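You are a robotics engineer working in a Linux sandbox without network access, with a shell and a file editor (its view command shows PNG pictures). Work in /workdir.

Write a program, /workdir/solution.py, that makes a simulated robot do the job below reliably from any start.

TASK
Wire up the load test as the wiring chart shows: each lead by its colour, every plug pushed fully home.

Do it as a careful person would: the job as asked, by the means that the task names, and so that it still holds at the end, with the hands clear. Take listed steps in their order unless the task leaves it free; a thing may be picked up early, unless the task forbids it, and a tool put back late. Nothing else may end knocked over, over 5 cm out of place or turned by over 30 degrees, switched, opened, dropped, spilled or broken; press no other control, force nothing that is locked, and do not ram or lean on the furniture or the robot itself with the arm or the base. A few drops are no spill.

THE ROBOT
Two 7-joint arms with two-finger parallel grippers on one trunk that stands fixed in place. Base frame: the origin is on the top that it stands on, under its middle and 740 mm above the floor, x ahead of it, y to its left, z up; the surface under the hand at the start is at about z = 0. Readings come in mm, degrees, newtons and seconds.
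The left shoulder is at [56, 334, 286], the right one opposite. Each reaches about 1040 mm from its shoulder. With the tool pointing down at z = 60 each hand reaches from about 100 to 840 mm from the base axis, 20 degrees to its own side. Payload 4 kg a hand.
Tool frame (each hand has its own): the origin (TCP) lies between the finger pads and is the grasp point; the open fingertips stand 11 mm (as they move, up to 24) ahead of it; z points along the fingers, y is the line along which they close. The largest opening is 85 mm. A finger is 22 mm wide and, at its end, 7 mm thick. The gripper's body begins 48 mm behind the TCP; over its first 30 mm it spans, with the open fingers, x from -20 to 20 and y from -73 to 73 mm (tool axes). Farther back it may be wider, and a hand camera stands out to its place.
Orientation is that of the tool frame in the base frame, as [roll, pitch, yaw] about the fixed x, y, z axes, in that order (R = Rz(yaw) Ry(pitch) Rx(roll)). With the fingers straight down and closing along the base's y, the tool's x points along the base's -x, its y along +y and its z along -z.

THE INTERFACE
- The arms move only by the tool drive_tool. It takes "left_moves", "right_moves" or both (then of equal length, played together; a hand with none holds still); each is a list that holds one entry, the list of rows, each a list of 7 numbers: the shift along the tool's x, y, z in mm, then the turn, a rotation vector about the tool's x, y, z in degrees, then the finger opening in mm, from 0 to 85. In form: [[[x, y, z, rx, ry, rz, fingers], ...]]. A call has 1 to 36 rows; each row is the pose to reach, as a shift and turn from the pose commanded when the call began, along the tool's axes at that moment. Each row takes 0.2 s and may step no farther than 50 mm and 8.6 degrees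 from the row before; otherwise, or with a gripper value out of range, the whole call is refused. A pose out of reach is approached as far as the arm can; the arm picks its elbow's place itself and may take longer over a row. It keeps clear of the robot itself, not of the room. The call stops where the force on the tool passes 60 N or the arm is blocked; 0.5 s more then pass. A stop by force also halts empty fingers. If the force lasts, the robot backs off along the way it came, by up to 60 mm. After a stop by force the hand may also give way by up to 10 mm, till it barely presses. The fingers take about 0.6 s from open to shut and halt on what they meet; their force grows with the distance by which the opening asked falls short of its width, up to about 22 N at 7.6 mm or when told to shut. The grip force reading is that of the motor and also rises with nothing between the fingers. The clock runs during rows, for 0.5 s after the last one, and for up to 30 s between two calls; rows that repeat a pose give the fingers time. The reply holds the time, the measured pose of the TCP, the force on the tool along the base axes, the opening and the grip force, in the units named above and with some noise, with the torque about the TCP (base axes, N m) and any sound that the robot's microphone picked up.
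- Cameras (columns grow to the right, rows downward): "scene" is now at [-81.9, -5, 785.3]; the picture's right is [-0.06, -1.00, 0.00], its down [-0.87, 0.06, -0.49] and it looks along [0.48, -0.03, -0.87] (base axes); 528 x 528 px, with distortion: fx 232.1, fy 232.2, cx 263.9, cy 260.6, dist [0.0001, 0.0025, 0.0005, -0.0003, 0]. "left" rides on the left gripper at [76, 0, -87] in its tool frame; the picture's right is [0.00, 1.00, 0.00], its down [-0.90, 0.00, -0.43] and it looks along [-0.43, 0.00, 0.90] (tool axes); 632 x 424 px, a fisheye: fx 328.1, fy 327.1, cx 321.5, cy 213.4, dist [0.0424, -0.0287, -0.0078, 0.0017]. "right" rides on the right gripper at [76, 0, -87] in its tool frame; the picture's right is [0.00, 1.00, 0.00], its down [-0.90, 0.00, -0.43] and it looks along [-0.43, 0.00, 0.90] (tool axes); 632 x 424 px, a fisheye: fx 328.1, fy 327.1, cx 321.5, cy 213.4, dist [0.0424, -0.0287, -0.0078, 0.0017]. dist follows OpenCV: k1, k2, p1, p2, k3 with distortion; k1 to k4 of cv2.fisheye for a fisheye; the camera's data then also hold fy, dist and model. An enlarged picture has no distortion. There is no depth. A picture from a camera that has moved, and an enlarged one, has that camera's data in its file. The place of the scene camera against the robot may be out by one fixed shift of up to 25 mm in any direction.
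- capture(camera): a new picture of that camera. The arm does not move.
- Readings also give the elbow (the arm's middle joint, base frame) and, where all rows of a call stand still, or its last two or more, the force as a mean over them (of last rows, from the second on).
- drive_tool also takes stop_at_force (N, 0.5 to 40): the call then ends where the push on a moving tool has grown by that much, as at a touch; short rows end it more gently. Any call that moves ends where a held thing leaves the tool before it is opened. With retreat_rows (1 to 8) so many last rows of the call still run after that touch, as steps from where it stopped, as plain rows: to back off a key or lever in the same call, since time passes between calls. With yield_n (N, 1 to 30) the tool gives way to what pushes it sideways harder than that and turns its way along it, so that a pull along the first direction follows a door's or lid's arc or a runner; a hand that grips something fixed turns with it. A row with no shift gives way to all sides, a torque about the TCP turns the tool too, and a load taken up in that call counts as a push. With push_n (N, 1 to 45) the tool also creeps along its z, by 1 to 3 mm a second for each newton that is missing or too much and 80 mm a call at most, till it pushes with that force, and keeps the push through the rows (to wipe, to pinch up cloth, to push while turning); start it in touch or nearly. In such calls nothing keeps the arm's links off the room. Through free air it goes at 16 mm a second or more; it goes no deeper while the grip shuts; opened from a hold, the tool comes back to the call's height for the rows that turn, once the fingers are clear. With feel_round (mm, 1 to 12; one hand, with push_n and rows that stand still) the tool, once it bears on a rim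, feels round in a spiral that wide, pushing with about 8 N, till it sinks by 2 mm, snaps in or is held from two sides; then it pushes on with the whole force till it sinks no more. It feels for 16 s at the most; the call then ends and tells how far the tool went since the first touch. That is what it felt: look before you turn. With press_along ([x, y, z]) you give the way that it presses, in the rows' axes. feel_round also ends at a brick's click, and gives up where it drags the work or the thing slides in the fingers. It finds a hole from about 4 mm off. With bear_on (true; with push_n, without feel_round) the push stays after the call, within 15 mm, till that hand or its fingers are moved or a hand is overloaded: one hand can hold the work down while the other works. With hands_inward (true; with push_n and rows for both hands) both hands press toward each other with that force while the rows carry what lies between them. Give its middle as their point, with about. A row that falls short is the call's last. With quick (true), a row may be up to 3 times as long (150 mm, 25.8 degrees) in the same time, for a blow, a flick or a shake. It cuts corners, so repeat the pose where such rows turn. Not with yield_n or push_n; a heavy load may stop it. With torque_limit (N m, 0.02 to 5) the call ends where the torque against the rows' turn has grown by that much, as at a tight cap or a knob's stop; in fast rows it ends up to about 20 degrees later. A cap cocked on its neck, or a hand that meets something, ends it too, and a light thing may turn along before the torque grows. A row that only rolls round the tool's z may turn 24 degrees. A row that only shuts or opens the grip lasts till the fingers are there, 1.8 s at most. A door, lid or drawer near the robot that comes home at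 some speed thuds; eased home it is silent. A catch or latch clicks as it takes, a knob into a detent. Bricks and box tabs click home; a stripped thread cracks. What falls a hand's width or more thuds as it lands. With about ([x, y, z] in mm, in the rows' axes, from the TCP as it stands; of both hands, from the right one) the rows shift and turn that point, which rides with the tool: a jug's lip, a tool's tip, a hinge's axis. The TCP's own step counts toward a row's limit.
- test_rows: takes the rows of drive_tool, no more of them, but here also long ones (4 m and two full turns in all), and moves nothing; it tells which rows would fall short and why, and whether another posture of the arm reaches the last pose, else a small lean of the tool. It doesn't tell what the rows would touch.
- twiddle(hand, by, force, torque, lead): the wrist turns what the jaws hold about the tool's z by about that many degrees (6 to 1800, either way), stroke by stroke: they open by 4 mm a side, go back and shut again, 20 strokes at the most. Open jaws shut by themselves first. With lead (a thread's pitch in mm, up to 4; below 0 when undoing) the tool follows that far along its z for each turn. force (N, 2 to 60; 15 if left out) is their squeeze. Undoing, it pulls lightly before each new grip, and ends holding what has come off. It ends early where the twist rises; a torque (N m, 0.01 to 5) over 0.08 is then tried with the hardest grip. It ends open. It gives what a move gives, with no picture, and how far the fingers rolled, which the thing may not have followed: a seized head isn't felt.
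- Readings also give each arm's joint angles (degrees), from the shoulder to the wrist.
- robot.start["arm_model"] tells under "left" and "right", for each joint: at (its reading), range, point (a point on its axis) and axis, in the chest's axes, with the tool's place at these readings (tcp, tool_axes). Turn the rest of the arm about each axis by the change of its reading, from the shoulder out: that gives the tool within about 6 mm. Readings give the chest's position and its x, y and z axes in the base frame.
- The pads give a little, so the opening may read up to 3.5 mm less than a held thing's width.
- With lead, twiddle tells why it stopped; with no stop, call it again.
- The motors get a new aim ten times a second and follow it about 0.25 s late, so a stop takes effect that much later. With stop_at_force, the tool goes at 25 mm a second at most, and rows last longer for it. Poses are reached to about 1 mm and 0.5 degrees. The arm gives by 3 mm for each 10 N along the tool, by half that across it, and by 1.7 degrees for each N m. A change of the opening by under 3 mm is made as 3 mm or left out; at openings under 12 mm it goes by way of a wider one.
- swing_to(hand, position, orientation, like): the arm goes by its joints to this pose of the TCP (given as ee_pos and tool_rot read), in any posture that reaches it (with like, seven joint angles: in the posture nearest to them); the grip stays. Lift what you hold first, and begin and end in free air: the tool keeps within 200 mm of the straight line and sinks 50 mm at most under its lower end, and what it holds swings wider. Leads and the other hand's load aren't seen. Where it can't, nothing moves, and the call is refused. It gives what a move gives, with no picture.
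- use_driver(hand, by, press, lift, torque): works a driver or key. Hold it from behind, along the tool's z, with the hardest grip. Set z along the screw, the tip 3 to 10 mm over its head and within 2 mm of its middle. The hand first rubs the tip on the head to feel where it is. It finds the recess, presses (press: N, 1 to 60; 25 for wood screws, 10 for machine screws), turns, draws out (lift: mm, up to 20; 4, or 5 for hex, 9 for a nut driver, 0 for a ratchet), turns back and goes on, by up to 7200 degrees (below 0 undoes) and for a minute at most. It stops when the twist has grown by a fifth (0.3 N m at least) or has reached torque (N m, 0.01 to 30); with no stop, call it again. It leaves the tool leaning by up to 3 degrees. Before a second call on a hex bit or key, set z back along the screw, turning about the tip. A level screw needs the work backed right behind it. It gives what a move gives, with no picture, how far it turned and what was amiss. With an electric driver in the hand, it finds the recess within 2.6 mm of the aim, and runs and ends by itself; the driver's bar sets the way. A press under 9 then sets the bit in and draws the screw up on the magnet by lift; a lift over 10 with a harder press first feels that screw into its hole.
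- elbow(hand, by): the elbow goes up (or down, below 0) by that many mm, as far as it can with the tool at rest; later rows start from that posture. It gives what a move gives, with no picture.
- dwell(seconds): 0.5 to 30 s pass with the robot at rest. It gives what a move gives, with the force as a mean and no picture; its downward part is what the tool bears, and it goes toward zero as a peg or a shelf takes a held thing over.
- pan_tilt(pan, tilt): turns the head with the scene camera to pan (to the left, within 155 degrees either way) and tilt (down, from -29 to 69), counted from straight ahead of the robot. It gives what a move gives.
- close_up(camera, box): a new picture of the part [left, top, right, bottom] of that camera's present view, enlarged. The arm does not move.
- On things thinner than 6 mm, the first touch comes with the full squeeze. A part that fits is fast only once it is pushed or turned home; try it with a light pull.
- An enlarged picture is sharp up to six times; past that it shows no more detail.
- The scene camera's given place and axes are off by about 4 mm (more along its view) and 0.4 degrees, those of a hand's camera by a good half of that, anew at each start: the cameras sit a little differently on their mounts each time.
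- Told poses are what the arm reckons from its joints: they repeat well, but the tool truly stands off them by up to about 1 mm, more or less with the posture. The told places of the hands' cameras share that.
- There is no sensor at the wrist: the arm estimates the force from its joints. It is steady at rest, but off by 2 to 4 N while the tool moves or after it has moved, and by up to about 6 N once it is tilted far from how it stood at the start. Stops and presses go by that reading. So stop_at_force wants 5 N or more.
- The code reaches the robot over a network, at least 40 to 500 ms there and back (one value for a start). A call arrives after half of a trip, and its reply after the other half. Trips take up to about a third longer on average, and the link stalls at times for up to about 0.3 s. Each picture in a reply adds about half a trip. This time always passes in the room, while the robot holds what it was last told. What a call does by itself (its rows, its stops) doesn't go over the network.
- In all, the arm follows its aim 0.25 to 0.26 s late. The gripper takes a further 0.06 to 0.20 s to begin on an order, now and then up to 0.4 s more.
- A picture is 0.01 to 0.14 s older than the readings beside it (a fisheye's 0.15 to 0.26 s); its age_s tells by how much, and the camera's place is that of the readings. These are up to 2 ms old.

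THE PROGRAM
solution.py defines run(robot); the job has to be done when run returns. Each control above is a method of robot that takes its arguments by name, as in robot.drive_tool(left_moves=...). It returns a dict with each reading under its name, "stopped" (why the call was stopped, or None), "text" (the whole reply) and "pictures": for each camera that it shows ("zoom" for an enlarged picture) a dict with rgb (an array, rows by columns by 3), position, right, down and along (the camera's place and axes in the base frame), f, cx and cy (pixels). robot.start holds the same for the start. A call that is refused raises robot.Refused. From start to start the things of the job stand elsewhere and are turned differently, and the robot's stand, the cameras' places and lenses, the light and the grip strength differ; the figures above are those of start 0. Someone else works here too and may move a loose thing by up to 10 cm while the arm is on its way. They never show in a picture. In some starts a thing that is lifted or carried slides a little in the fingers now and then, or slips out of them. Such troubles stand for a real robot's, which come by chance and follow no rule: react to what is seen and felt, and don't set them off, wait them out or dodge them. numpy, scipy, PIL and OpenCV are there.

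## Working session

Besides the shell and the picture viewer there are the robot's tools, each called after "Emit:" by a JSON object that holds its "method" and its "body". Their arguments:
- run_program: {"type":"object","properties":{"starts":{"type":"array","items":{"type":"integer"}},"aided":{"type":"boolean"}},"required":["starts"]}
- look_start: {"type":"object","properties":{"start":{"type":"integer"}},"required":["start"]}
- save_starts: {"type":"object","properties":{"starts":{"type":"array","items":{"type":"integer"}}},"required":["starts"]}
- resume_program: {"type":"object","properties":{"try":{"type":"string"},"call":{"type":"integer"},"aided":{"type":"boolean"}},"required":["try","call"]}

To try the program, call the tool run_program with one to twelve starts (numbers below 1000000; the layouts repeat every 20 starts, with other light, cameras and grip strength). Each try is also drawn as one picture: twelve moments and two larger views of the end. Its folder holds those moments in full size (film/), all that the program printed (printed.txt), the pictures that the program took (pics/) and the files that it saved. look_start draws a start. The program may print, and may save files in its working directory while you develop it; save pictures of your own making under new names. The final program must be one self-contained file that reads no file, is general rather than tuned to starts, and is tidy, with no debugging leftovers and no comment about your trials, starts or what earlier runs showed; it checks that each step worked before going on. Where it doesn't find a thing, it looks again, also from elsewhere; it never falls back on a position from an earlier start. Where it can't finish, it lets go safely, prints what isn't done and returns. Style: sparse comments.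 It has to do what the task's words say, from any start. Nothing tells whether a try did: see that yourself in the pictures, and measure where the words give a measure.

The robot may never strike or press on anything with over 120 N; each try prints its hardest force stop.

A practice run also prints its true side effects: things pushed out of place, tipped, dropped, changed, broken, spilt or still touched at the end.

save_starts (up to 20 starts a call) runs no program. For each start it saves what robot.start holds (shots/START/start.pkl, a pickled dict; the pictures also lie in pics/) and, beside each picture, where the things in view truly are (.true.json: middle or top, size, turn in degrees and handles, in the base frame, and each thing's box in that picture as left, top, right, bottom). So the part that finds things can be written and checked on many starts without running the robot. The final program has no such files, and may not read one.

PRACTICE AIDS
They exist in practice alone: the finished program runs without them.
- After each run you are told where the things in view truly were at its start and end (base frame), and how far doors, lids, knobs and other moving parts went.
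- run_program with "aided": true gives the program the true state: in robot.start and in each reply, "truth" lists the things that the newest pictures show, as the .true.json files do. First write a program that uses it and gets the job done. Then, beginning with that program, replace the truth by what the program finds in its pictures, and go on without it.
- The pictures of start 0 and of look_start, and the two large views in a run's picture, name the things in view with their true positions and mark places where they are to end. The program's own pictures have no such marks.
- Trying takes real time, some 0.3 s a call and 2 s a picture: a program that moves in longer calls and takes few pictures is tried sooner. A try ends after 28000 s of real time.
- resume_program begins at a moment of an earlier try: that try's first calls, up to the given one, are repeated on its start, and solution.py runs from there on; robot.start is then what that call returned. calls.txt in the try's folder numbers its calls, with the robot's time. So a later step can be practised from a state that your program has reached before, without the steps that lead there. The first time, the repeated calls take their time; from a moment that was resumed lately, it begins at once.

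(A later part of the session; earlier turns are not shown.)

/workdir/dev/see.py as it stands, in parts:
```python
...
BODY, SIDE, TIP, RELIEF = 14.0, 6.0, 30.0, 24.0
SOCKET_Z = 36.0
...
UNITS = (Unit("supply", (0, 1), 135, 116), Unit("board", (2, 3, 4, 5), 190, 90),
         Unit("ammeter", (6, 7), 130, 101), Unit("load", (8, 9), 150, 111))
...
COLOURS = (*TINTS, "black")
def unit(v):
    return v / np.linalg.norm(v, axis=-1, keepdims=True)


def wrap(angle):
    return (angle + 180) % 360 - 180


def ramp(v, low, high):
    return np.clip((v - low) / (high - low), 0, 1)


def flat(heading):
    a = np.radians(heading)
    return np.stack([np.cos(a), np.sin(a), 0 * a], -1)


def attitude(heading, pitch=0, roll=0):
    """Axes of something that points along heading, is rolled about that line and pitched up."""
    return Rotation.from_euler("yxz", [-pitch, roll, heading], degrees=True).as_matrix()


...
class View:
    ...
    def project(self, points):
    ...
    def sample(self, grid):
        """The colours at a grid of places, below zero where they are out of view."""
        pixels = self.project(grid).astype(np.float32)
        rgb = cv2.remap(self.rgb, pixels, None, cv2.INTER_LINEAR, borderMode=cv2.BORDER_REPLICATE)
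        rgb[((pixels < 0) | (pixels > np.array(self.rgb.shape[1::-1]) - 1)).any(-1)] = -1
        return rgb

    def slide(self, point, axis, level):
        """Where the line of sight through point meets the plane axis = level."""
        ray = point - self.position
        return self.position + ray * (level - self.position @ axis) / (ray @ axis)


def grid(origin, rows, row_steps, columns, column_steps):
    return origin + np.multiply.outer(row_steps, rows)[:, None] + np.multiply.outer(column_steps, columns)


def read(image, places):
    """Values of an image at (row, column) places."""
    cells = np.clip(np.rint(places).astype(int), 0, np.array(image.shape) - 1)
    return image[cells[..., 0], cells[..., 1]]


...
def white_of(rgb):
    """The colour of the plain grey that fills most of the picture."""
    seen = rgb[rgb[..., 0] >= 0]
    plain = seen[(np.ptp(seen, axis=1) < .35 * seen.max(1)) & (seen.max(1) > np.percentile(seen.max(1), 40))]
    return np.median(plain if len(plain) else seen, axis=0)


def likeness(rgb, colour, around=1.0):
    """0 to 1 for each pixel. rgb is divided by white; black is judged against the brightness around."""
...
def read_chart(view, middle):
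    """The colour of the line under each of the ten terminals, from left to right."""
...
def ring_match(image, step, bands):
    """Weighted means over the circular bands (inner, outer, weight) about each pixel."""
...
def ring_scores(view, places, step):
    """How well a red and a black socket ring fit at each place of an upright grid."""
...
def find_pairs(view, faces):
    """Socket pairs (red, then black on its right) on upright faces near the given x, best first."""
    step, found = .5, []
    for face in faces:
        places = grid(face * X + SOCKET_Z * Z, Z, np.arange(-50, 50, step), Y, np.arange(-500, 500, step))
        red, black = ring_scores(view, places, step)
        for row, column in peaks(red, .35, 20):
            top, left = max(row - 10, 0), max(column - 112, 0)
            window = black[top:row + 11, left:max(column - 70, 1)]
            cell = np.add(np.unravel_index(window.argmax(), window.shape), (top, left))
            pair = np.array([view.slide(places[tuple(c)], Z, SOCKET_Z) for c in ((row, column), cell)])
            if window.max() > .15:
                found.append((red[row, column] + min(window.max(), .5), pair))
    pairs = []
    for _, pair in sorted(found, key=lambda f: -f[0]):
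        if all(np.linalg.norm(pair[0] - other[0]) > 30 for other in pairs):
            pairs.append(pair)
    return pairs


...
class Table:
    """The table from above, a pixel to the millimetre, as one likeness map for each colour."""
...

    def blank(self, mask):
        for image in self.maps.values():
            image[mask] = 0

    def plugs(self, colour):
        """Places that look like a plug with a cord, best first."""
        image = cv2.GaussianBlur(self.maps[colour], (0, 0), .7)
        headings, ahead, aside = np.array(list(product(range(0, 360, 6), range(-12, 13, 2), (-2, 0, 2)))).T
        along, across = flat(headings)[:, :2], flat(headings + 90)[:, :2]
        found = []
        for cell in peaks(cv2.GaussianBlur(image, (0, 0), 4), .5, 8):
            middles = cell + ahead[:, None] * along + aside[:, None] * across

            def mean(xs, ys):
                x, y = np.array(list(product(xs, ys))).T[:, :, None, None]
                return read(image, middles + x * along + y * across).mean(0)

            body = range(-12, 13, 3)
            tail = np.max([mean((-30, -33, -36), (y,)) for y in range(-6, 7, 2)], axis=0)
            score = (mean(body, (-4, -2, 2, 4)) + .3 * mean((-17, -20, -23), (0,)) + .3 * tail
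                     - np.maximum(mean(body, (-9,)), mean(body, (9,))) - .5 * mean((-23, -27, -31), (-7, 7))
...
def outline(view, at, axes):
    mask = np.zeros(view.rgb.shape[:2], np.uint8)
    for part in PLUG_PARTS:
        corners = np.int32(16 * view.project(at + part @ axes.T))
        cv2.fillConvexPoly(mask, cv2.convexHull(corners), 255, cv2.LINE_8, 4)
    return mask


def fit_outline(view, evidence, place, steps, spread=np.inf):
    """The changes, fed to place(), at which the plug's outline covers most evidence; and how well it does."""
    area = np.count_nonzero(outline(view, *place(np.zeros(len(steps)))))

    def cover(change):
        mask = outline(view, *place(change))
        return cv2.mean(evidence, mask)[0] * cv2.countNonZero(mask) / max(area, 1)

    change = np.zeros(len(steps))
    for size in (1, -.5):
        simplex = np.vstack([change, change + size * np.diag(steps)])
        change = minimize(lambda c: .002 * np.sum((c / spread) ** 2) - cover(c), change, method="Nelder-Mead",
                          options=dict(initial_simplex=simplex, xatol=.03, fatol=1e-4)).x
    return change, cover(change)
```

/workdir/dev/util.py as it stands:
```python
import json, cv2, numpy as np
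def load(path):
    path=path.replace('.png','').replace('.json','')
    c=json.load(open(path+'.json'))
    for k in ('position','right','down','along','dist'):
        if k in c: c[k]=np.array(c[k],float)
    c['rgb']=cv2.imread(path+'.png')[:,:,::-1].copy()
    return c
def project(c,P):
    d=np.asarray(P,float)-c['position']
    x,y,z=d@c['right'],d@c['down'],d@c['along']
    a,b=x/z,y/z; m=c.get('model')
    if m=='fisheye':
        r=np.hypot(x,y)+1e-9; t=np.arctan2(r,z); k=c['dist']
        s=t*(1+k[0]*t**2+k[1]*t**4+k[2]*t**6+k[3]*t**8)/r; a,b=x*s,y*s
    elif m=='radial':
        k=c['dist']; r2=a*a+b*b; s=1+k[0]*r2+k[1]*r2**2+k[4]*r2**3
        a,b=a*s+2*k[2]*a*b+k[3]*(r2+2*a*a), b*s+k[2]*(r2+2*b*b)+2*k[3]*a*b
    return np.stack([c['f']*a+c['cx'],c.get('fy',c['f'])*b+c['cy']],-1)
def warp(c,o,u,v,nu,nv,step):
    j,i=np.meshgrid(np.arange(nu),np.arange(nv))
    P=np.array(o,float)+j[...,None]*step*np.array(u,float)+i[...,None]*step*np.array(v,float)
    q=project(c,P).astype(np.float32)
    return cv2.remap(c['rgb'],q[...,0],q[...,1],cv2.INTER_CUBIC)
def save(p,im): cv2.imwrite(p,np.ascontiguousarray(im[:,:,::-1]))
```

View /workdir/dev/v.png

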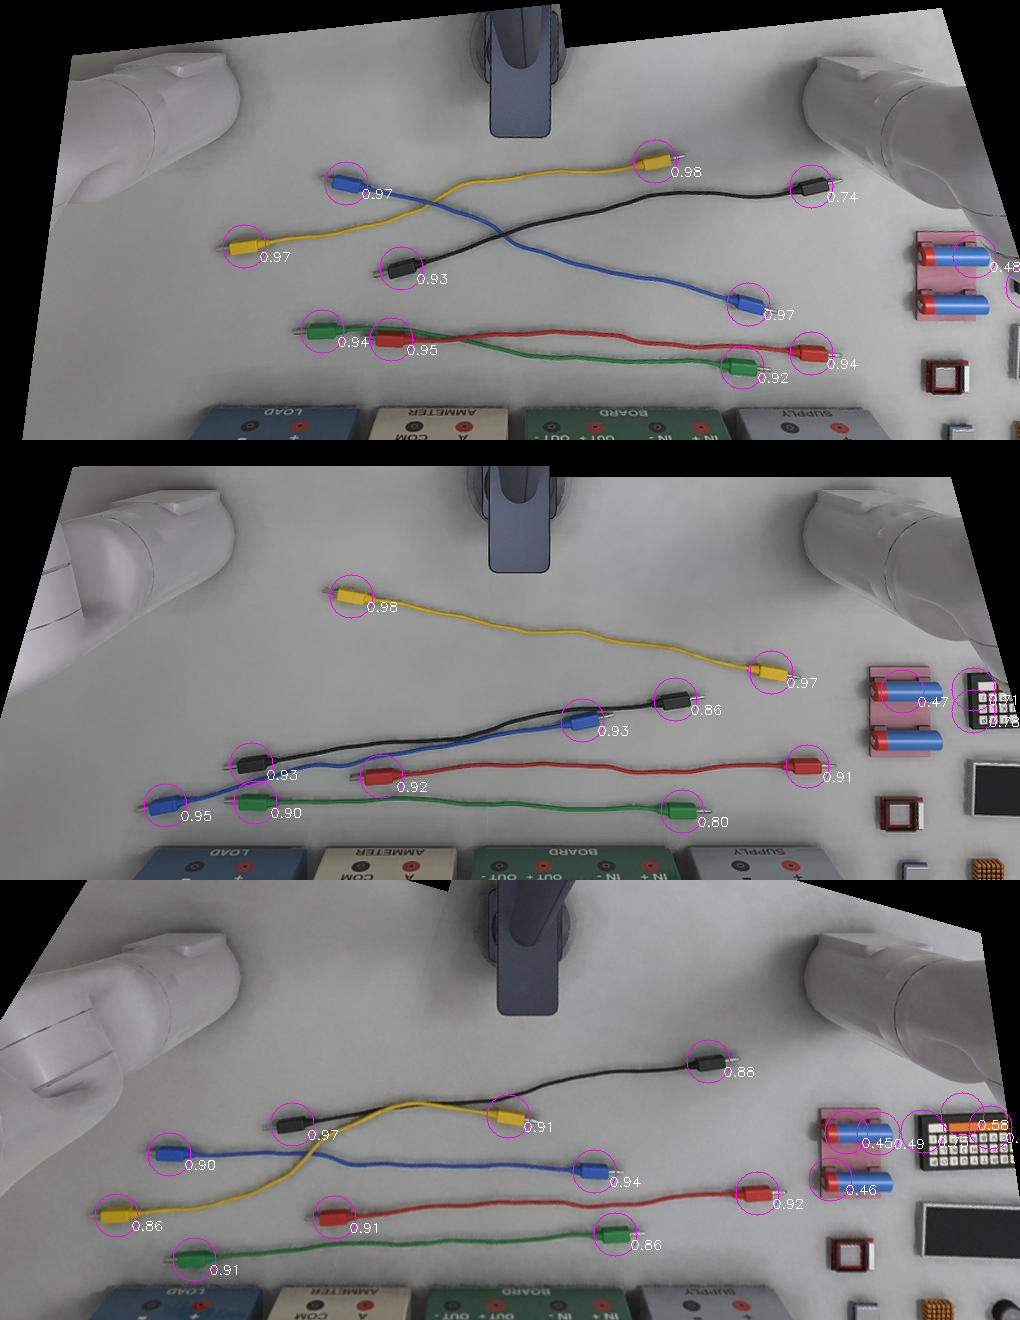

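```bash
cd /workdir; python - <<'E'
s=open('dev/see.py').read()
s=s.replace('''    return Rotation.from_euler("yxz", [-pitch, roll, heading], degrees=True).as_matrix()
''','''    angles = np.stack(np.broadcast_arrays(-np.asarray(pitch), roll, heading), -1)
    return Rotation.from_euler("yxz", angles, degrees=True).as_matrix()


def disc(radius):
    return cv2.getStructuringElement(cv2.MORPH_ELLIPSE, (2 * radius + 1,) * 2)
''')
s=s.replace('''        places = grid(face * X + SOCKET_Z * Z, Z, np.arange(-50, 50, step), Y, np.arange(-500, 500, step))
''','''        foot = face * X + SOCKET_Z * Z
        span = np.arange(-600, 600, step)
        span = span[view.sample(grid(foot, Z, [0], Y, span))[0, :, 0] >= 0]
        if len(span) < 200:
            continue
        places = grid(foot, Z, np.arange(-50, 50, step), Y, span)
''')
s=s.replace('''    def blank(self, mask):
        for image in self.maps.values():
            image[mask] = 0

''','''    def blank(self, mask):
        for image in self.maps.values():
            image[mask] = 0

    def under(self, image, points):
        return read(image, points[..., :2] - self.low)

    def bulky(self):
        """Where there is something thicker than a cord."""
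        return np.any([cv2.morphologyEx(np.uint8(m > .4), cv2.MORPH_OPEN, disc(4)) for m in self.maps.values()], 0)

    def on_cord(self, plug):
        """Whether a long thin line leaves the plug's back."""
        thin = np.any([m > .3 for m in self.maps.values()], 0) & ~cv2.dilate(np.uint8(self.bulky()), disc(1)).astype(bool)
        _, labels, stats, _ = cv2.connectedComponentsWithStats(cv2.dilate(np.uint8(thin), disc(2)))
        behind = self.under(labels, plug.at + np.array(list(product(range(-36, -23, 3), (-3, 0, 3), (0,))))
                            @ attitude(plug.heading).T)
        return any(label and np.hypot(*stats[label, 2:4]) > 130 for label in behind)

''')
open('dev/see.py','w').write(s)
E
cat > dev/act.py <<'E'


# ---------------------------------------------------------------- arms
# A pose is (x, y, z, heading, tilt, roll). At zero angles the fingers point down, the camera is on the near side.

DOWN = np.diag([-1., 1, -1])
FINGERTIP = 24.0
SHOULDER, UPPER_ARM, FOREARM, HAND = np.array([60., 330, 285]), 420.8, 314.4, 309.6


def pose_at(point, heading, tilt, roll=0):
    return np.r_[point, heading, tilt, roll]


def raised(pose, by):
    """The pose drawn back along the fingers."""
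    return pose + np.r_[by * attitude(*pose[3:])[:, 2], 0, 0, 0]


def above(pose, height):
    return np.r_[pose[:2], max(pose[2], height), pose[3:]]


def between(poses, shift, turn):
    """Poses in even steps along a chain of poses, without the first."""
    legs = []
    for a, b in zip(poses, poses[1:]):
        count = int(max(np.linalg.norm(b[:3] - a[:3]) / shift, np.linalg.norm(b[3:] - a[3:]) / turn)) + 1
        legs.append(np.linspace(a, b, count + 1)[1:])
    return np.vstack(legs)


def posture(side, poses, swing):
    """Joint angles and elbow places (mirrored to the left arm), with the elbow swung out by so many degrees."""
    def angle(a, b, axis):
        return np.degrees(np.arctan2((np.cross(a, b) * axis).sum(-1), (a * b).sum(-1)))

    poses = np.atleast_2d(poses) * (1, side, 1, side, 1, side)
    axes = attitude(*poses[:, 3:].T)
    fingers, jaws = -axes[:, :, 2], axes[:, :, 1]
    span = poses[:, :3] - HAND * fingers - SHOULDER
    length, line = np.linalg.norm(span, axis=1, keepdims=True), unit(span)
    up = unit(Z - line * line[:, 2:])
    ahead = (UPPER_ARM ** 2 - FOREARM ** 2 + length ** 2) / (2 * length)
    out = np.cos(np.radians(swing)) * up + np.sin(np.radians(swing)) * np.cross(up, line)
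    elbow = ahead * line + np.sqrt(np.maximum(UPPER_ARM ** 2 - ahead ** 2, 1)) * out
    upper, fore = unit(elbow), unit(span - elbow)
    second, fourth, sixth = unit(np.cross(Z, upper)), unit(np.cross(upper, fore)), unit(np.cross(fore, fingers))
    joints = np.stack([-np.degrees(np.arctan2(upper[:, 1], upper[:, 0])), angle(Z, upper, second),
                       angle(second, fourth, upper), angle(upper, fore, fourth), angle(fourth, sixth, fore),
                       angle(fore, fingers, sixth), wrap(angle(sixth, jaws, fingers) + 180)], -1)
    return joints, elbow + SHOULDER


def ease(side, poses):
    """Degrees to spare before a joint's limit, whichever way the arm holds its elbow."""
    spare = []
    for swing in (0, 15):
        joints, _ = posture(side, poses, swing)
        spare += [142 - joints[:, 3], joints[:, 3] - 32, 114 - joints[:, 5], joints[:, 5] - 12, 166 - abs(joints[:, 6])]
    return np.min(spare)


class Arm:
    def __init__(self, cell, name):
        self.cell, self.name = cell, name
        self.side = 1 if name == "left" else -1
        self.heading, self.opening, self.parked = 0., 30., False
        self.picture = cell.state["pictures"][name]
        here, view = self.pose(), View(self.picture)
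        self.lens_at = (view.position - here[:3]) @ attitude(*here[3:])
        self.lens_axes = view.axes @ attitude(*here[3:])

    def reading(self, name):
        return np.array(self.cell.state[f"{self.name}_{name}"], float)

    def pose(self):
        axes = Rotation.from_euler("xyz", self.reading("tool_rot"), degrees=True).as_matrix() @ DOWN
        pitch, roll, heading = Rotation.from_matrix(axes).as_euler("yxz", degrees=True)
        return pose_at(self.reading("ee_pos"), self.heading + wrap(heading - self.heading), -pitch, roll)

    def holding(self):
        return 9.5 < self.reading("finger_gap") < 13.5

    def drive(self, rows, **options):
        self.parked = False
        rows = [[float(v) for v in row] for row in rows]
        return self.cell.call("drive_tool", **{f"{self.name}_moves": [rows]}, **options)

    def glide(self, *targets, step=35, **options):
        """Straight lines through the targets. True if the hand got there."""
        path = between([self.pose(), *targets], step, 6.5)
        path = np.vstack([path, path[-1:]])
        for part in np.array_split(path, len(path) // 30 + 1):
            here = self.pose()
            axes = attitude(*here[3:]) @ DOWN
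            turns = Rotation.from_matrix(axes.T @ attitude(*part[:, 3:].T) @ DOWN).as_rotvec(degrees=True)
            reply = self.drive(np.c_[(part[:, :3] - here[:3]) @ axes, turns, np.full(len(part), self.opening)], **options)
            self.heading = part[np.linalg.norm(part[:, :3] - self.reading("ee_pos"), axis=1)[::-1].argmin() * -1 - 1, 3]
            if reply["stopped"] or np.linalg.norm(part[-1, :3] - self.reading("ee_pos")) > 10:
                return False
        return True

    def fingers(self, *openings):
        self.opening = openings[-1]
        self.drive([[0] * 6 + [opening] for opening in openings for _ in range(2)])

    def swing(self, pose):
        joints = posture(self.side, pose, 5)[0][0]
        if abs(joints[0]) > 100:
            joints[:3] = wrap(joints[0] + 180), -joints[1], wrap(joints[2] + 180)
        angles = Rotation.from_matrix(attitude(*pose[3:]) @ DOWN).as_euler("xyz", degrees=True)
        try:
            self.cell.call("swing_to", hand=self.name, position=pose[:3].tolist(), orientation=angles.tolist(),
                           like=joints.tolist())
        except self.cell.robot.Refused as why:
            note("swing refused", why)  #dbg
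            return False
        self.heading, self.parked = pose[3], False
        return np.linalg.norm(self.pose()[:3] - pose[:3]) < 10

    def park(self):
        if self.parked:
            return
        here = self.pose()
        if here[2] < 190:
            self.glide(above(raised(here, 50), 0), above(raised(here, 50), 200))
        rest = pose_at((420, 395 * self.side, 492), 25 * self.side, 30)
        if not self.swing(rest):
            self.glide(above(self.pose(), 400))
            self.swing(rest)
        self.parked = True

    def look(self, points):
        here = self.pose()
        axes = attitude(*here[3:])
        right, down, along = self.lens_axes @ axes.T
        lens = dict(self.picture, position=here[:3] + axes @ self.lens_at, right=right, down=down, along=along)
        return self.cell.close_up(self.name, View(lens), points)


def box(middle, *half):
    return middle + np.array(list(product((-1, 1), repeat=3))) * half


# ---------------------------------------------------------------- choosing a grip

class Grip(namedtuple("Grip", "skew tilt lean back clear")):
    """How the hand stands to a plug: turned, tilted, leant sideways, set back, and how high its tips stay."""

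    @property
    def opening(self):
        return 23 + .35 * abs(self.skew)

    @property
    def cost(self):
        return (1.5 * (self.skew / 40) ** 2 + abs(self.lean) / 9 + (self.tilt - 16) / 35
                + .3 * (self.clear > 3) + .3 * (self.back > 5))

    def pose(self, plug):
        heading = plug.heading + self.skew
        axes = attitude(heading, self.tilt, self.lean)
        lowest = 11 * abs(axes[2, 0]) + (self.opening / 2 + 7) * abs(axes[2, 1])
        tip = plug.at - self.back * flat(heading) + axes[:, 2] * (self.clear + lowest - plug.at[2]) / axes[2, 2]
        return pose_at(tip + FINGERTIP * axes[:, 2], heading, self.tilt, self.lean)


GRIPS = [Grip(*g) for g in product(range(-40, 41, 10), (16, 24, 31), (0, -8, 8, -15, 15), (2.5, 7), (2, 4.3))]


def gripper_points(opening):
    """Points on the hand's outside and on the area that the fingertips sweep, in the axes of attitude()."""
    levels = np.arange(0, 131, 10.)
    deep = np.interp(levels, (0, 12, 50, 72, 100, 130), (11, 11, 16, 20, 20, 40))
    wide = np.interp(levels, (0, 12, 50, 72, 100, 130),
                     (opening / 2 + 7, opening / 2 + 15, opening / 2 + 38, 60 + opening / 8, 64 + opening / 8, 45))
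    shell = [(i * d, j * w, z) for z, d, w in zip(levels, deep, wide) for i in (-1, 0, 1) for j in (-1, 1)]
    shell += list(product((-98, -76, -54), (-24, 0, 24), (95,)))
    across = np.linspace(7.5, opening / 2 + 8, 6)
    tips = list(product(np.linspace(-11, 11, 9), np.r_[across, -across], (0,)))
    return np.array(shell) - FINGERTIP * Z, np.array(tips) - FINGERTIP * Z


class Ground:
    """How high things stand on the table: those not to be touched, and the leads."""

    def __init__(self, table, cell):
        self.table = table
        x, y = table.places[..., 0], table.places[..., 1]
        hard = np.where((x < 100) & ((abs(y) < 35) | (abs(y) > 285)), 300., 0)
        for each in UNITS:
            hard = np.where(cell.footprint(each, table.places), np.maximum(hard, each.height), hard)
        soft = np.zeros(x.shape, np.float32)
        for colour, image in table.maps.items():
            points = table.places[image > .5]
            height = np.full(len(points), 3.8)
            for socket in cell.plugged(colour):
                away = np.linalg.norm(points - cell.sockets[socket], axis=1)
                height = np.maximum(height, 42 * ramp(away, 150, 50))
            points += (cell.eye.position - points) * ((height - SIDE) / cell.eye.position[2])[:, None]
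            cells = np.clip(np.rint(points[:, :2] - table.low).astype(int), 0, np.array(x.shape) - 1)
            np.maximum.at(soft, tuple(cells.T), height)
        for socket in cell.done:
            hard[np.linalg.norm(table.places - cell.sockets[socket] * (1, 1, 0) + 18 * X, axis=-1) < 19] += 44
        self.soft, self.bulky = soft, table.bulky()
        self.hard = [cv2.dilate(np.float32(hard), disc(margin)) for margin in (3, 9)]
        self.room = cv2.distanceTransform(np.uint8((soft == 0) & (hard == 0)), cv2.DIST_L2, 3)

    def grips(self, plug):
        """The grips that keep clear of the units, as (cost, grip), best first."""
        under = self.table.under
        local = (self.table.places - plug.at) @ attitude(plug.heading)
        own = (abs(local[..., 0] + 3) < 26) & (abs(local[..., 1]) < 8.5)
        soft = np.where(own, 0, np.maximum(self.soft, 13 * self.bulky))
        body = (abs(local[..., 0]) < BODY) & (abs(local[..., 1]) < 4)
        covered = sum((image[body] > .5).sum() for colour, image in self.table.maps.items() if colour != plug.colour) > 12
        rated = []
        for grip in GRIPS:
            pose = grip.pose(plug)
            axes = attitude(*pose[3:])
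            shell, tips = (pose[:3] + points @ axes.T for points in gripper_points(grip.opening))
            way = np.vstack([shell, shell + 30 * axes[:, 2], shell + 70 * axes[:, 2]])
            hit, near = ((under(hard, way) > way[:, 2]).any() for hard in self.hard)
            if not hit:
                pressed = np.clip(under(soft, tips) - tips[:, 2], 0, 6).sum()
                brushed = (under(soft, shell) > shell[:, 2] + 2).sum()
                rated.append((grip.cost + near + 5 * covered + min(pressed / 6, 8) + .3 * brushed, grip))
        return sorted(rated)


# ---------------------------------------------------------------- the job

Hold = namedtuple("Hold", "at tilt")  # a held plug's middle in the hand's axes, and the tilt that makes it level
Plan = namedtuple("Plan", "cost arm plug grip socket roll landing")
STAND_OFF, HANG = 130, 520


def hold_of(pose, plug):
    return Hold((plug.at - pose[:3]) @ attitude(*pose[3:]), pose[4])


def carrying(hold, middle, heading, roll=0):
    """The hand's pose that puts the held plug's middle there, level."""
    return pose_at(middle - attitude(heading, hold.tilt, roll) @ hold.at, heading, hold.tilt, roll)


class Cell:
    def __init__(self, robot):
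        self.robot, self.state = robot, robot.start
        self.arms = [Arm(self, "left"), Arm(self, "right")]
        self.shift = np.zeros(3)
        self.eye = self.sockets = self.chart = None
        self.done = set()
        self.setbacks = []

    def call(self, name, **arguments):
        self.state = getattr(self.robot, name)(**arguments)
        return self.state

    def close_up(self, camera, view, points):
        pixels = view.project(points)
        size = np.array(view.rgb.shape[1::-1])
        half = min(np.ptp(pixels, axis=0).max(), size.min() - 2) / 2
        middle = np.clip((pixels.min(0) + pixels.max(0)) / 2, half, size - half)
        reply = self.call("close_up", camera=camera, box=[int(v) for v in np.r_[middle - half, middle + half]])
        return View(reply["pictures"]["zoom"], self.shift if camera == "scene" else 0)

    def overview(self):
        for arm in self.arms:
            arm.park()
        return [self.close_up("scene", self.eye, box((215, y, 20), 215, 240, 20)) for y in (210, -230)]

    def plugged(self, colour):
        return [socket for socket in self.done if self.chart[socket] == colour]

    def facing(self, socket):
        """The heading on which a plug goes into this socket."""
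        across = self.sockets[socket & ~1] - self.sockets[socket | 1]
        return -np.degrees(np.arctan2(across[0], across[1]))

    def footprint(self, each, points, margin=0):
        local = (points - self.sockets[list(each.sockets)].mean(0)) @ attitude(self.facing(each.sockets[0]))
        return (local[..., 0] > -margin) & (abs(local[..., 1]) < each.width / 2 + margin)

    # ---- getting to know the bench

    def find_sockets(self):
        for tilt in (62, 54, 68):
            self.call("pan_tilt", pan=0, tilt=tilt)
            self.eye = View(self.call("capture", camera="scene")["pictures"]["scene"], self.shift)
            views, pairs = self.overview(), []
            for pair in (pair for view in views for pair in find_pairs(view, (280, 340, 400))):
                if all(np.linalg.norm(pair[0] - other[0]) > 30 for other in pairs):
                    pairs.append(pair)
            note("pairs", np.array(pairs)[:, :, :2].reshape(-1, 4))  #dbg
            if len(pairs) >= 5:
                row = np.median([pair[0, 0] for pair in pairs])
                pairs = sorted(pairs, key=lambda pair: abs(pair[0, 0] - row))[:5]
                self.sockets = np.vstack(sorted(pairs, key=lambda pair: -pair[0, 1]))
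                if self.survey():
                    return True
        return False

    def survey(self):
        """Measures the sockets with the hands' cameras, and from that where the scene camera really is."""
        seen = {}
        for arm, group in zip(self.arms, (self.sockets[:6], self.sockets[4:])):
            middle = group.mean(0)
            arm.swing(pose_at((middle[0] - 45, middle[1], 230), 0, 10))
            view = arm.look(box(middle, 10, np.ptp(group[:, 1]) / 2 + 45, 20))
            arm.park()
            for pair in find_pairs(view, middle[0] + np.array([-40, 0, 30])):
                gaps = np.linalg.norm(self.sockets[::2] - pair[0], axis=1)
                if gaps.min() < 42:
                    seen.setdefault(2 * gaps.argmin(), pair)
        if len(seen) < 4:
            return False
        found = [socket + k for socket in seen for k in (0, 1)]
        measured = np.vstack(list(seen.values()))
        rays = unit(self.sockets - self.eye.position)
        across = np.eye(3) - rays[found, :, None] * rays[found, None, :]
        eye = np.linalg.lstsq(np.vstack(across), np.einsum("nij,nj->ni", across, measured).ravel(), rcond=None)[0]
        self.shift = self.shift + eye - self.eye.position
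        self.eye.position = eye
        self.sockets = eye + rays * ((SOCKET_Z - eye[2]) / rays[:, 2:])
        self.sockets[found] = measured
        note("sockets", self.shift, len(seen), self.sockets[:, :2].ravel())  #dbg
        return True

    def find_chart(self):
        middle = self.sockets.mean(0) * (1, 1, 0)
        for half in (250, 330, 200):
            self.chart = read_chart(self.close_up("scene", self.eye, box(middle + (170, 0, 190), 50, half, 110)), middle)
            if self.chart:
                return True
        return False

    def seat_units(self):
        """Eases a unit that stands out of the row back to the rail, which then takes the push of the plugs."""
        faces = [self.sockets[list(each.sockets)].mean(0) for each in UNITS]
        row, moved = np.median([face[0] for face in faces]), False
        for each, face in zip(UNITS, faces):
            if row - face[0] < 6:
                continue
            arm = self.arms[int(face[1] > 0)]
            nose = Hold(11 * X - FINGERTIP * Z, 30)
            roll = min((0, 15 * arm.side), key=lambda r: -ease(arm.side, carrying(nose, face, 0, r)))
            start, end = (carrying(nose, np.array([x, face[1], 55]), 0, roll) for x in (face[0] - 15, row + 6))
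            if arm.swing(above(start - 30 * np.eye(6)[0], 210)):
                arm.fingers(0)
                arm.glide(start)
                arm.glide(end, step=3, stop_at_force=34)
                arm.glide(arm.pose() - 25 * np.eye(6)[0])
                arm.fingers(30)
                moved = True
            arm.park()
        return moved

    def look_round(self):
        views = self.overview()
        table = Table(views, (-30, -520), (int(self.sockets[:, 0].max()) + 40, 480))
        table.blank(np.any([self.footprint(each, table.places, 3) for each in UNITS], 0))
        for socket in sorted(self.done):
            body = grid(self.sockets[socket] + SIDE * Z, flat(self.facing(socket)), np.arange(-25, -7.), Y, np.arange(-6, 7.))
            rgb = np.max([view.sample(body) for view in views], 0) / table.white
            note("check", socket, likeness(rgb, self.chart[socket]).mean())  #dbg
            if likeness(rgb, self.chart[socket]).mean() < .3:
                self.done.remove(socket)
        plugs = []
        for colour in COLOURS:
            ends = [self.eye.slide(self.sockets[s] - 14 * X, Z, SIDE) for s in self.plugged(colour)]
            loose = [plug for plug in table.plugs(colour)[:6]
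                     if all(np.linalg.norm(plug.at - end) > 22 for end in ends) and table.on_cord(plug)]
            plugs += loose[:2 - len(ends)]
        note("plugs", [(p.colour[:3], p.at[:2], p.heading, p.score) for p in plugs])  #dbg
        snapshot(table, plugs)  #dbg
        return table, plugs

    # ---- planning

    def entry(self, hold, socket, roll, out, lift=0):
        """The pose that has the held plug lined up, its middle so far out from the socket."""
        heading = self.facing(socket)
        return carrying(hold, self.sockets[socket] - out * flat(heading) + lift * Z, heading, roll)

    def route(self, grasp, hold, socket, roll, landing):
        """The way from a grasp to the look at the socket. With a landing place, the whole lead is lifted clear of
        the others on the way, and its free end set down there."""
        ready = self.entry(hold, socket, roll, STAND_OFF, 20)
        way = [above(raised(grasp, 45), 90)]
        if landing is None:
            return way + [above(ready, 120), ready]
        over = landing + 75 * X
        down = carrying(hold, over * (1, 1, 0) + 400 * Z, 0)
        bend = above((down + ready) / 2, 300)
        return way + [carrying(hold, np.array([max(over[0], 200), over[1], HANG]), 0), down, bend, above(ready, 130), ready]

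    def landing(self, ground, socket, other):
        """A clear place for a lead's free end, with the cord drawn nearly straight from the socket."""
        inward = np.sign(self.sockets[other, 1] - self.sockets[socket, 1])
        angle, reach = np.array(list(product(range(-50, 71, 4), range(300, 391, 10)))).T
        places = self.sockets[socket] * (1, 1, 0) + reach[:, None] * flat(180. - inward * angle)
        merit = np.minimum(ground.table.under(ground.room, places), 60) - .15 * abs(reach - 370) - .3 * abs(angle - 35)
        merit[(places[:, 0] < 65) | (abs(places[:, 1]) > 260)] -= 200
        return places[merit.argmax()], merit.max()

    def plan(self, table, plugs):
        ground, plans = Ground(table, self), []
        begun = [plug for plug in plugs if self.plugged(plug.colour)]
        for plug in plugs:
            ends = [socket for socket, colour in enumerate(self.chart) if colour == plug.colour]
            grips = ground.grips(plug)
            failed = [grip for colour, at, grip in self.setbacks if colour == plug.colour and np.linalg.norm(at - plug.at) < 25]
            grips = sorted((cost + len(failed) + 2 * sum(abs(grip.skew - f.skew) < 15 for f in failed), grip) for cost, grip in grips)
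            for arm, socket in product(self.arms, set(ends) - self.done):
                landing, urge = None, -6
                if plug not in begun:
                    landing, merit = self.landing(ground, socket, sum(ends) - socket)
                    urge = -merit / 40 - (plug.at[0] - self.sockets[socket, 0]) / 45
                option = self.workable(arm, plug, grips, socket, landing)
                if option:
                    plans.append(option._replace(cost=option.cost + urge))
        note("plans", [(p.arm.name[0], p.plug.colour[:3], int(p.plug.at[1]), p.socket, round(p.cost, 1)) for p in sorted(plans, key=lambda p: p.cost)[:6]])  #dbg
        return min(plans, key=lambda plan: plan.cost, default=None)

    def workable(self, arm, plug, grips, socket, landing):
        """The cheapest grip with which this arm can take the plug all the way into the socket."""
        tried = set()
        for cost, grip in grips:
            if grip[:3] in tried:
                continue
            tried.add(grip[:3])
            grasp = grip.pose(plug)
            if ease(arm.side, [grasp, above(raised(grasp, 70), 190)]) < 0:
                continue
            hold = hold_of(grasp, plug)
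            for roll in (0, 10, -10, 20, -20, 28, -28):
                if ease(arm.side, [self.entry(hold, socket, roll, out) for out in (BODY, STAND_OFF)]) > 3:
                    break
            else:
                continue
            for turned in (wrap(grasp[3]), wrap(grasp[3]) + 360 * arm.side):
                grasp[3] = turned
                if ease(arm.side, between([grasp, *self.route(grasp, hold, socket, roll, landing)], 60, 15)) > 0:
                    cost += abs(roll) / 30 + max(abs(turned) - 170, 0) / 100
                    return Plan(cost, arm, plug._replace(heading=turned - grip.skew), grip, socket, roll, landing)
        return None

    # ---- doing

    def pick(self, plan):
        """Takes the plug and returns how it lies in the hand, or None."""
        arm, grip, plug = plan.arm, plan.grip, plan.plug
        lookout = raised(grip.pose(plug), 70)
        if not arm.swing(above(lookout, 190)):
            return None
        arm.opening = grip.opening
        if not arm.glide(lookout):
            return None
        plug = self.look_closely(arm, plug)
        if plug is None:
            return None
        grasp = grip.pose(plug)
        arm.glide(raised(grasp, 25))
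        if not arm.glide(grasp, step=5, stop_at_force=10) and arm.pose()[2] > grasp[2] + 3:
            return None
        arm.fingers(*((0, 18, 0) if abs(grip.skew) > 15 else (0,)))
        note("gripped", arm.pose() - grasp, arm.reading("finger_gap"))  #dbg
        if not arm.holding():
            return None
        hold = hold_of(arm.pose(), plug)
        return hold._replace(at=hold.at * (1, 0, 1))

    def look_closely(self, arm, expected):
        view = arm.look(box(expected.at, 45, 45, 0))
        table = Table([view], expected.at[:2] - 55, expected.at[:2] + 55)
        near = [plug for plug in table.plugs(expected.colour)
                if np.linalg.norm(plug.at - expected.at) < 16 and abs(wrap(plug.heading - expected.heading)) < 25]
        if not near:
            note("not seen", table.plugs(expected.colour))  #dbg
            return None
        at, heading = near[0].at, expected.heading + wrap(near[0].heading - expected.heading)
        change, cover = fit_outline(view, likeness(view.rgb / table.white, expected.colour),
                                    lambda c: (at + c * (1, 1, 0), attitude(heading + c[2])), (1.5, 1.5, 4))
        plug = expected._replace(at=at + change * (1, 1, 0), heading=heading + change[2])
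        note("closely", plug.at - expected.at, plug.heading - expected.heading, cover, "at", plug.at + 3 * flat(plug.heading))  #dbg
        overlay(view, plug.at, attitude(plug.heading))  #dbg
        return plug if cover > .55 else None

    def look_at_hold(self, arm, view, hold, colour):
        """Where the plug really lies between the fingers."""
        pose = arm.pose()
        axes = attitude(*pose[3:])

        def place(change):
            return pose[:3] + axes @ (hold.at + change[:3]), axes @ attitude(0, -hold.tilt - change[3])

        rgb = view.rgb / white_of(view.rgb)
        if colour == "black":
            like = np.float32(ramp(np.log(rgb.max(-1) + .01), np.log(.8), np.log(.25)))
        else:
            like = likeness(rgb, colour)
        blur = 1.5 * view.picture["f"] / np.linalg.norm(place(np.zeros(4))[0] - view.position)
        evidence = 4 * (like - cv2.GaussianBlur(like, (0, 0), blur))
        starts = np.array(list(product((0,), (-2, 0, 2), range(-8, 9, 2), (-12, -6, 0, 6, 12))), float)
        start = max(starts, key=lambda c: evidence[outline(view, *place(c)) > 0].sum())
        change, cover = fit_outline(view, evidence, place, (1.5, 1, 1.5, 3), start, (2.5, 3, 2.5, 8))
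        note("hold", change, cover, "at", place(change)[0] + 3 * place(change)[1][:, 0])  #dbg
        overlay(view, *place(change))  #dbg
        return Hold(hold.at + change[:3], hold.tilt + change[3]) if cover > .1 else hold

    def look_at_socket(self, view, socket):
        """The socket's middle as this camera has it, or None."""
        step = .25
        span = np.arange(-24, 24, step)
        places = grid(self.sockets[socket], Z, span, flat(self.facing(socket) + 90), span)
        rgb = view.sample(places)
        metal = np.log(np.maximum(rgb.min(-1), 0) + 10)
        score = ring_scores(view, places, step)[socket % 2] * .5
        score += np.minimum(*(ring_match(metal, step, [(2.7, 3.2, 1), (*band, -1)]) for band in ((-1, 2.1), (3.9, 5.5))))
        score[np.linalg.norm(places - self.sockets[socket], axis=-1) > 11] = -1
        best = np.unravel_index(score.argmax(), score.shape)
        note("ring", socket, places[best] - self.sockets[socket], score[best])  #dbg
        return places[best] if score[best] > .35 else None

    def push_home(self, plan, hold):
        arm, socket = plan.arm, plan.socket
        heading = self.facing(socket)
        for attempt in range(4):
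            ready = self.entry(hold, socket, plan.roll, STAND_OFF, 20)
            if attempt:
                arm.glide(ready)
            if not arm.holding():
                return False
            middle = arm.pose()[:3] + attitude(*arm.pose()[3:]) @ hold.at
            view = arm.look(np.vstack([box(middle - 5 * X, 26, 12, 8), box(self.sockets[socket], 1, 20, 20)]))
            hold = self.look_at_hold(arm, view, hold, plan.plug.colour)
            hole = self.look_at_socket(view, socket)
            if hole is None:
                hole = self.sockets[socket]

            def poised(out):
                return carrying(hold, hole - out * flat(heading), heading, plan.roll)

            arm.glide(poised(TIP + 25) + 12 * np.eye(6)[2], poised(TIP + 9), step=20)
            arm.glide(poised(TIP + 8))
            arm.glide(poised(BODY - 4), step=3, stop_at_force=8)
            short = (poised(BODY) - arm.pose())[:3] @ flat(heading)
            snapped = "snap" in self.state["text"]
            if not snapped and short < 10:
                arm.glide(poised(BODY - 14), step=3, stop_at_force=27)
                snapped = "snap" in self.state["text"]
            if not snapped:
                along = (attitude(*arm.pose()[3:]) @ DOWN).T @ flat(heading)
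                reply = arm.drive([[0] * 7] * 5, push_n=26, press_along=along.tolist(), feel_round=4 + attempt)
                snapped = "snap" in reply["text"]
            note("pushed", socket, "short", short, "snap", snapped, "end", arm.pose() - poised(BODY))  #dbg
            if snapped:
                return True
            arm.glide(poised(TIP + 12), step=6)
        return False

    def let_go(self, arm, hold):
        """Sets a plug that is still in the hand down on the table."""
        if hold is not None and arm.holding():
            here = arm.pose()
            x = min(here[0], self.sockets[:, 0].min() - STAND_OFF)
            down = carrying(hold, np.array([x, here[1], SIDE + 3]), here[3])
            arm.glide(above(down, 60))
            arm.glide(down, step=5, stop_at_force=8)
        arm.fingers(24)

    def connect(self, plan):
        arm = plan.arm
        note("PLAN", arm.name, plan.plug, plan.grip, plan.socket, plan.roll, plan.landing)  #dbg
        hold = self.pick(plan)
        if hold is not None:
            lift, *way = self.route(arm.pose(), hold, plan.socket, plan.roll, plan.landing)
            arrived = arm.glide(lift, step=15)
            if plan.landing is not None:
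                arrived = arrived and arm.glide(way.pop(0), step=20, stop_at_force=12)
                film(self)  #dbg
            if arrived and arm.glide(*way, step=20) and self.push_home(plan, hold):
                self.done.add(plan.socket)
                hold = None
        if plan.socket not in self.done:
            note("FAILED")  #dbg
            self.setbacks.append((plan.plug.colour, plan.plug.at, plan.grip))
        self.let_go(arm, hold)
        arm.park()

    def work(self):
        for arm in self.arms:
            here = arm.pose()
            arm.glide(np.r_[min(here[0], 420), here[1], 420, here[3:]])
            arm.park()
        if not self.find_sockets():
            return "the sockets were not found"
        if not self.find_chart():
            return "the chart could not be read"
        if self.seat_units():
            self.survey()
        while len(self.setbacks) < 8:
            table, plugs = self.look_round()
            if len(self.done) == len(self.chart):
                return None
            plan = self.plan(table, plugs)
            if plan is None:
                break
            self.connect(plan)
        return "; ".join(f"{self.chart[s]} lead not in the {each.name}" for each in UNITS for s in each.sockets if s not in self.done)


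def run(robot):
    cell = Cell(robot)
    left = cell.work()
    print(f"Not done: {left}." if left else "All ten plugs are home.")
E
python - <<'E'
s=open('/workdir/dev/see.py').read()
s=s.replace("def fit_outline(view, evidence, place, steps, spread=np.inf):","def fit_outline(view, evidence, place, steps, start=0, spread=np.inf):")
s=s.replace("    change = np.zeros(len(steps))\n    for size","    change = np.zeros(len(steps)) + start\n    for size")
open('/workdir/dev/sol.py','w').write(s+open('/workdir/dev/act.py').read())
E
rm dev/see.py dev/act.py
cat > dev/dbg.py <<'E'
import time, json, pickle, cv2, numpy as np
LOG=[None]; CALLS=[0]; T0=time.time(); LAST={}
def fmt(v):
    if isinstance(v,np.ndarray): return '['+' '.join(fmt(x) for x in v)+']'
    if isinstance(v,(float,np.floating)): return '%.2f'%v if abs(v)<1 else '%.1f'%v
    if isinstance(v,(list,tuple)): return '('+' '.join(fmt(x) for x in v)+')'
    return str(v)
def note(*a):
    with open('log.txt','a') as f: f.write('%03d '%CALLS[0]+' '.join(fmt(x) for x in a)+'\n')
def overlay(view,at,axes):
    import sys
    sol=LAST['mod']; m=sol['outline'](view,at,axes); im=np.uint8(view.rgb).copy()
    cs,_=cv2.findContours(m,cv2.RETR_EXTERNAL,cv2.CHAIN_APPROX_NONE); cv2.drawContours(im,cs,-1,(255,0,255),1)
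    cv2.circle(im,tuple(int(v) for v in view.project(at+30*axes[:,0])),3,(0,255,255),-1)
    cv2.imwrite('o%03d.jpg'%CALLS[0],im[:,:,::-1])
    T=LAST.get('truth')
    if T:
        P=[np.array(t['centre']) for t in T if 'plug' in t['name']]
        if P: c=at+3*axes[:,0]; note('   err',c-min(P,key=lambda p:np.linalg.norm(p-c)))
def snapshot(table,plugs):
    im=np.uint8(np.clip(table.rgb*150,0,255)).copy()
    for p in plugs:
        a=(p.at[:2]-table.low)[::-1]; d=np.array([np.sin(np.radians(p.heading)),np.cos(np.radians(p.heading))])
        cv2.line(im,tuple(int(v) for v in a+18*d),tuple(int(v) for v in a+40*d),(255,0,255),1)
    cv2.imwrite('t%03d.jpg'%CALLS[0],im[::-1,::-1,::-1])
def film(cell):
    pass
class Proxy:
    def __init__(s,r): s._r=r; s.start=r.start; s.Refused=r.Refused
    def __getattr__(s,name):
        f=getattr(s._r,name)
        def call(**kw):
            CALLS[0]+=1
            r=f(**kw)
            h=kw.get('hand') or ('left' if 'left_moves' in kw else 'right' if 'right_moves' in kw else None)
            T=r.get('truth')
            if T is not None and name in('close_up','capture'): LAST['truth']=T['things'] if isinstance(T,dict) else T
            if h:
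                extra=[l[:110] for l in r['text'].split('\n') if not l.startswith(('clock','left_','right_','chest','head','left joints','right joints'))]
                o={k:v for k,v in kw.items() if k in('stop_at_force','push_n','feel_round')}
                with open('moves.txt','a') as g: g.write('%03d %.0f %s %s %s F%s g%.1f q%s el%s %s %s\n'%(CALLS[0],r['clock'],name[:5],h[0],fmt(np.array(r[h+'_ee_pos'])),fmt(np.array(r[h+'_wrist_force'])),r[h+'_finger_gap'],np.int32(r[h+'_joint angles']),np.int32(r[h+'_elbow']),o or '',extra or ''))
            return r
        return call
def launch(robot,path='/workdir/dev/sol.py',entry=None):
    import traceback, shutil
    shutil.copy(path,'sol_used.py')
    ns=dict(note=note,overlay=overlay,snapshot=snapshot,film=film,__name__='sol'); exec(compile(open(path).read(),'sol.py','exec'),ns); LAST['mod']=ns
    try: (entry or (lambda ns,r: ns['run'](r)))(ns,Proxy(robot))
    except Exception: traceback.print_exc(limit=-3); note(traceback.format_exc())
    note('real',time.time()-T0)
E
cat > solution.py <<'E'
import sys; sys.path.insert(0,'/workdir/dev')
import dbg
def run(robot): dbg.launch(robot)
E
cat > dev/load.py <<'E'
import sys; sys.path.insert(0,'/workdir/dev')
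import dbg
def quiet(*a,**k): pass
def module(note=quiet,overlay=quiet):
    ns=dict(note=note,overlay=overlay,snapshot=quiet,film=quiet,__name__='sol'); exec(compile(open('/workdir/dev/sol.py').read(),'/workdir/dev/sol.py','exec'),ns); dbg.LAST['mod']=ns; return ns
def say(*a): print(' '.join(dbg.fmt(x) for x in a))
E
cat > dev/t5.py <<'E'
import sys,glob,json,time,pickle; sys.path.insert(0,'dev')
from util import load as L
from load import *
globals().update({k:v for k,v in module(say).items() if not k.startswith('__')})
class R: pass
for s in map(int,sys.argv[1:]):
    d=f'runs/005_start{s}'; z=sorted(glob.glob(d+'/pics/*zoom.png'))
    r=R(); r.start=pickle.load(open(f'shots/{s%20}/start.pkl','rb')); c=Cell(r)
    hand=[]
    for p in [p for n in z[:2] for p in find_pairs(View(L(n)),(300,345,390))]:
        if all(np.linalg.norm(p[0]-o[0])>30 for o in hand): hand.append(p)
    c.sockets=np.vstack(sorted(hand,key=lambda p:-p[0,1])); c.chart=('red','black','red','black','yellow','blue','yellow','green','green','blue')
    sh={20:(15.5,8.6,-20.2),21:(-14.7,.5,-17.4),22:(-1.7,13,-16.1),26:(2.7,-2.2,-8.9),27:(.1,-12.7,-19.3)}[s]
    V=[View(L(n),np.array(sh)) for n in z[-3:-1]]; c.eye=V[0]; c.overview=lambda:V
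    t=time.time(); tb,P=c.look_round(); t1=time.time(); p=c.plan(tb,P); say(p[2:],t1-t,time.time()-t1)
    g=Ground(tb,c)
    for q in P: say(q.colour,q.at,g.grips(q)[:1])
E
python dev/t5.py 20 27
```

```text
plugs ((red [299.0 -129.0] 270.0 0.95) (red [313.0 291.0] 84.0 0.94) (yel [121.6 136.0] 102.0 0.98) (yel [206.4 -276.0] 282.0 0.97) (gre [291.0 -198.0] 276.0 0.94) (gre [327.0 222.0] 84.0 0.92) (blu [144.0 -173.0] 258.0 0.97) (blu [265.0 231.0] 72.0 0.97) (bla [228.0 -119.0] 282.0 0.93) (bla [146.2 291.0] 108.0 0.74))
plans ()Traceback (most recent call last):
  File "/workdir/dev/t5.py", line 15, in <module>
    t=time.time(); tb,P=c.look_round(); t1=time.time(); p=c.plan(tb,P); say(p[2:],t1-t,time.time()-t1)
                                                                            ~^^^^
TypeError: 'NoneType' object is not subscriptable
```

```bash
cd /workdir; cat > dev/t6.py <<'E'
exec(open('dev/t5.py').read().split("    t=time.time()")[0]+'''
    tb,P=c.look_round(); g=Ground(tb,c)
    for q in P: say(q.colour,q.at,g.grips(q)[:1])
    q=P[0]; grip=g.grips(q)[0][1]; gr=grip.pose(q); gr[3]=wrap(gr[3]); h=hold_of(gr,q); ld=c.landing(g,0,2); say(ld)
    for w in [gr]+c.route(gr,h,0,0,ld[0]): say(w,posture(-1,w,0),ease(-1,w))
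''')
E
python dev/t6.py 20
```

```text
plugs ((red [299.0 -129.0] 270.0 0.95) (red [313.0 291.0] 84.0 0.94) (yel [121.6 136.0] 102.0 0.98) (yel [206.4 -276.0] 282.0 0.97) (gre [291.0 -198.0] 276.0 0.94) (gre [327.0 222.0] 84.0 0.92) (blu [144.0 -173.0] 258.0 0.97) (blu [265.0 231.0] 72.0 0.97) (bla [228.0 -119.0] 282.0 0.93) (bla [146.2 291.0] 108.0 0.74))
red [299.0 -129.0 6.0] ((0.60 (20 16 0 2.5 2)))
red [313.0 291.0 6.0] ((1.1 (-30 24 0 2.5 2)))
yellow [121.6 136.0 6.0] ((0.84 (30 16 0 2.5 2)))
yellow [206.4 -276.0 6.0] ((0.00 (0 16 0 2.5 2)))
green [291.0 -198.0 6.0] ((0.00 (0 16 0 2.5 2)))
green [327.0 222.0 6.0] ((2.1 (-10 16 -15 2.5 4.3)))
blue [144.0 -173.0 6.0] ((0.00 (0 16 0 2.5 2)))
blue [265.0 231.0 6.0] ((0.00 (0 16 0 2.5 2)))
black [228.0 -119.0 6.0] ((0.00 (0 16 0 2.5 2)))
black [146.2 291.0 6.0] ((0.09 (10 16 0 2.5 2)))
([68.5 106.7 0.00] 52.5)
[296.0 -120.7 28.1 -70.0 16.0 0.00] ([[54.5 36.7 0.00 123.9 26.0 31.2 31.8]] [[206.2 125.3 622.3]]) 18.1
[291.7 -109.0 90.0 -70.0 16.0 0.00] ([[56.1 28.2 -0.00 120.3 19.2 42.7 38.5]] [[171.0 165.0 655.8]]) 21.7
[191.2 106.7 542.1 0.00 16.0 0.00] ([[84.0 24.8 0.00 31.9 18.5 120.2 105.8]] [[78.4 154.7 667.1]]) -8.2
[134.7 106.7 422.1 0.00 16.0 0.00] ([[91.4 17.2 0.00 66.9 16.1 96.1 90.3]] [[57.0 205.9 687.1]]) 14.5
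[181.4 207.0 300.0 0.12 16.0 0.00] ([[86.2 32.6 0.00 65.1 16.1 81.5 91.7]] [[75.2 104.0 639.6]]) 28.9
[228.2 307.4 130.0 0.24 16.0 0.00] ([[82.6 54.9 0.00 53.6 16.9 70.2 92.1]] [[104.4 -11.3 527.1]]) 21.6
[228.2 307.4 78.1 0.24 16.0 0.00] ([[82.6 58.0 -0.00 56.8 17.7 64.1 90.0]] [[106.0 -24.1 507.7]]) 24.8
```

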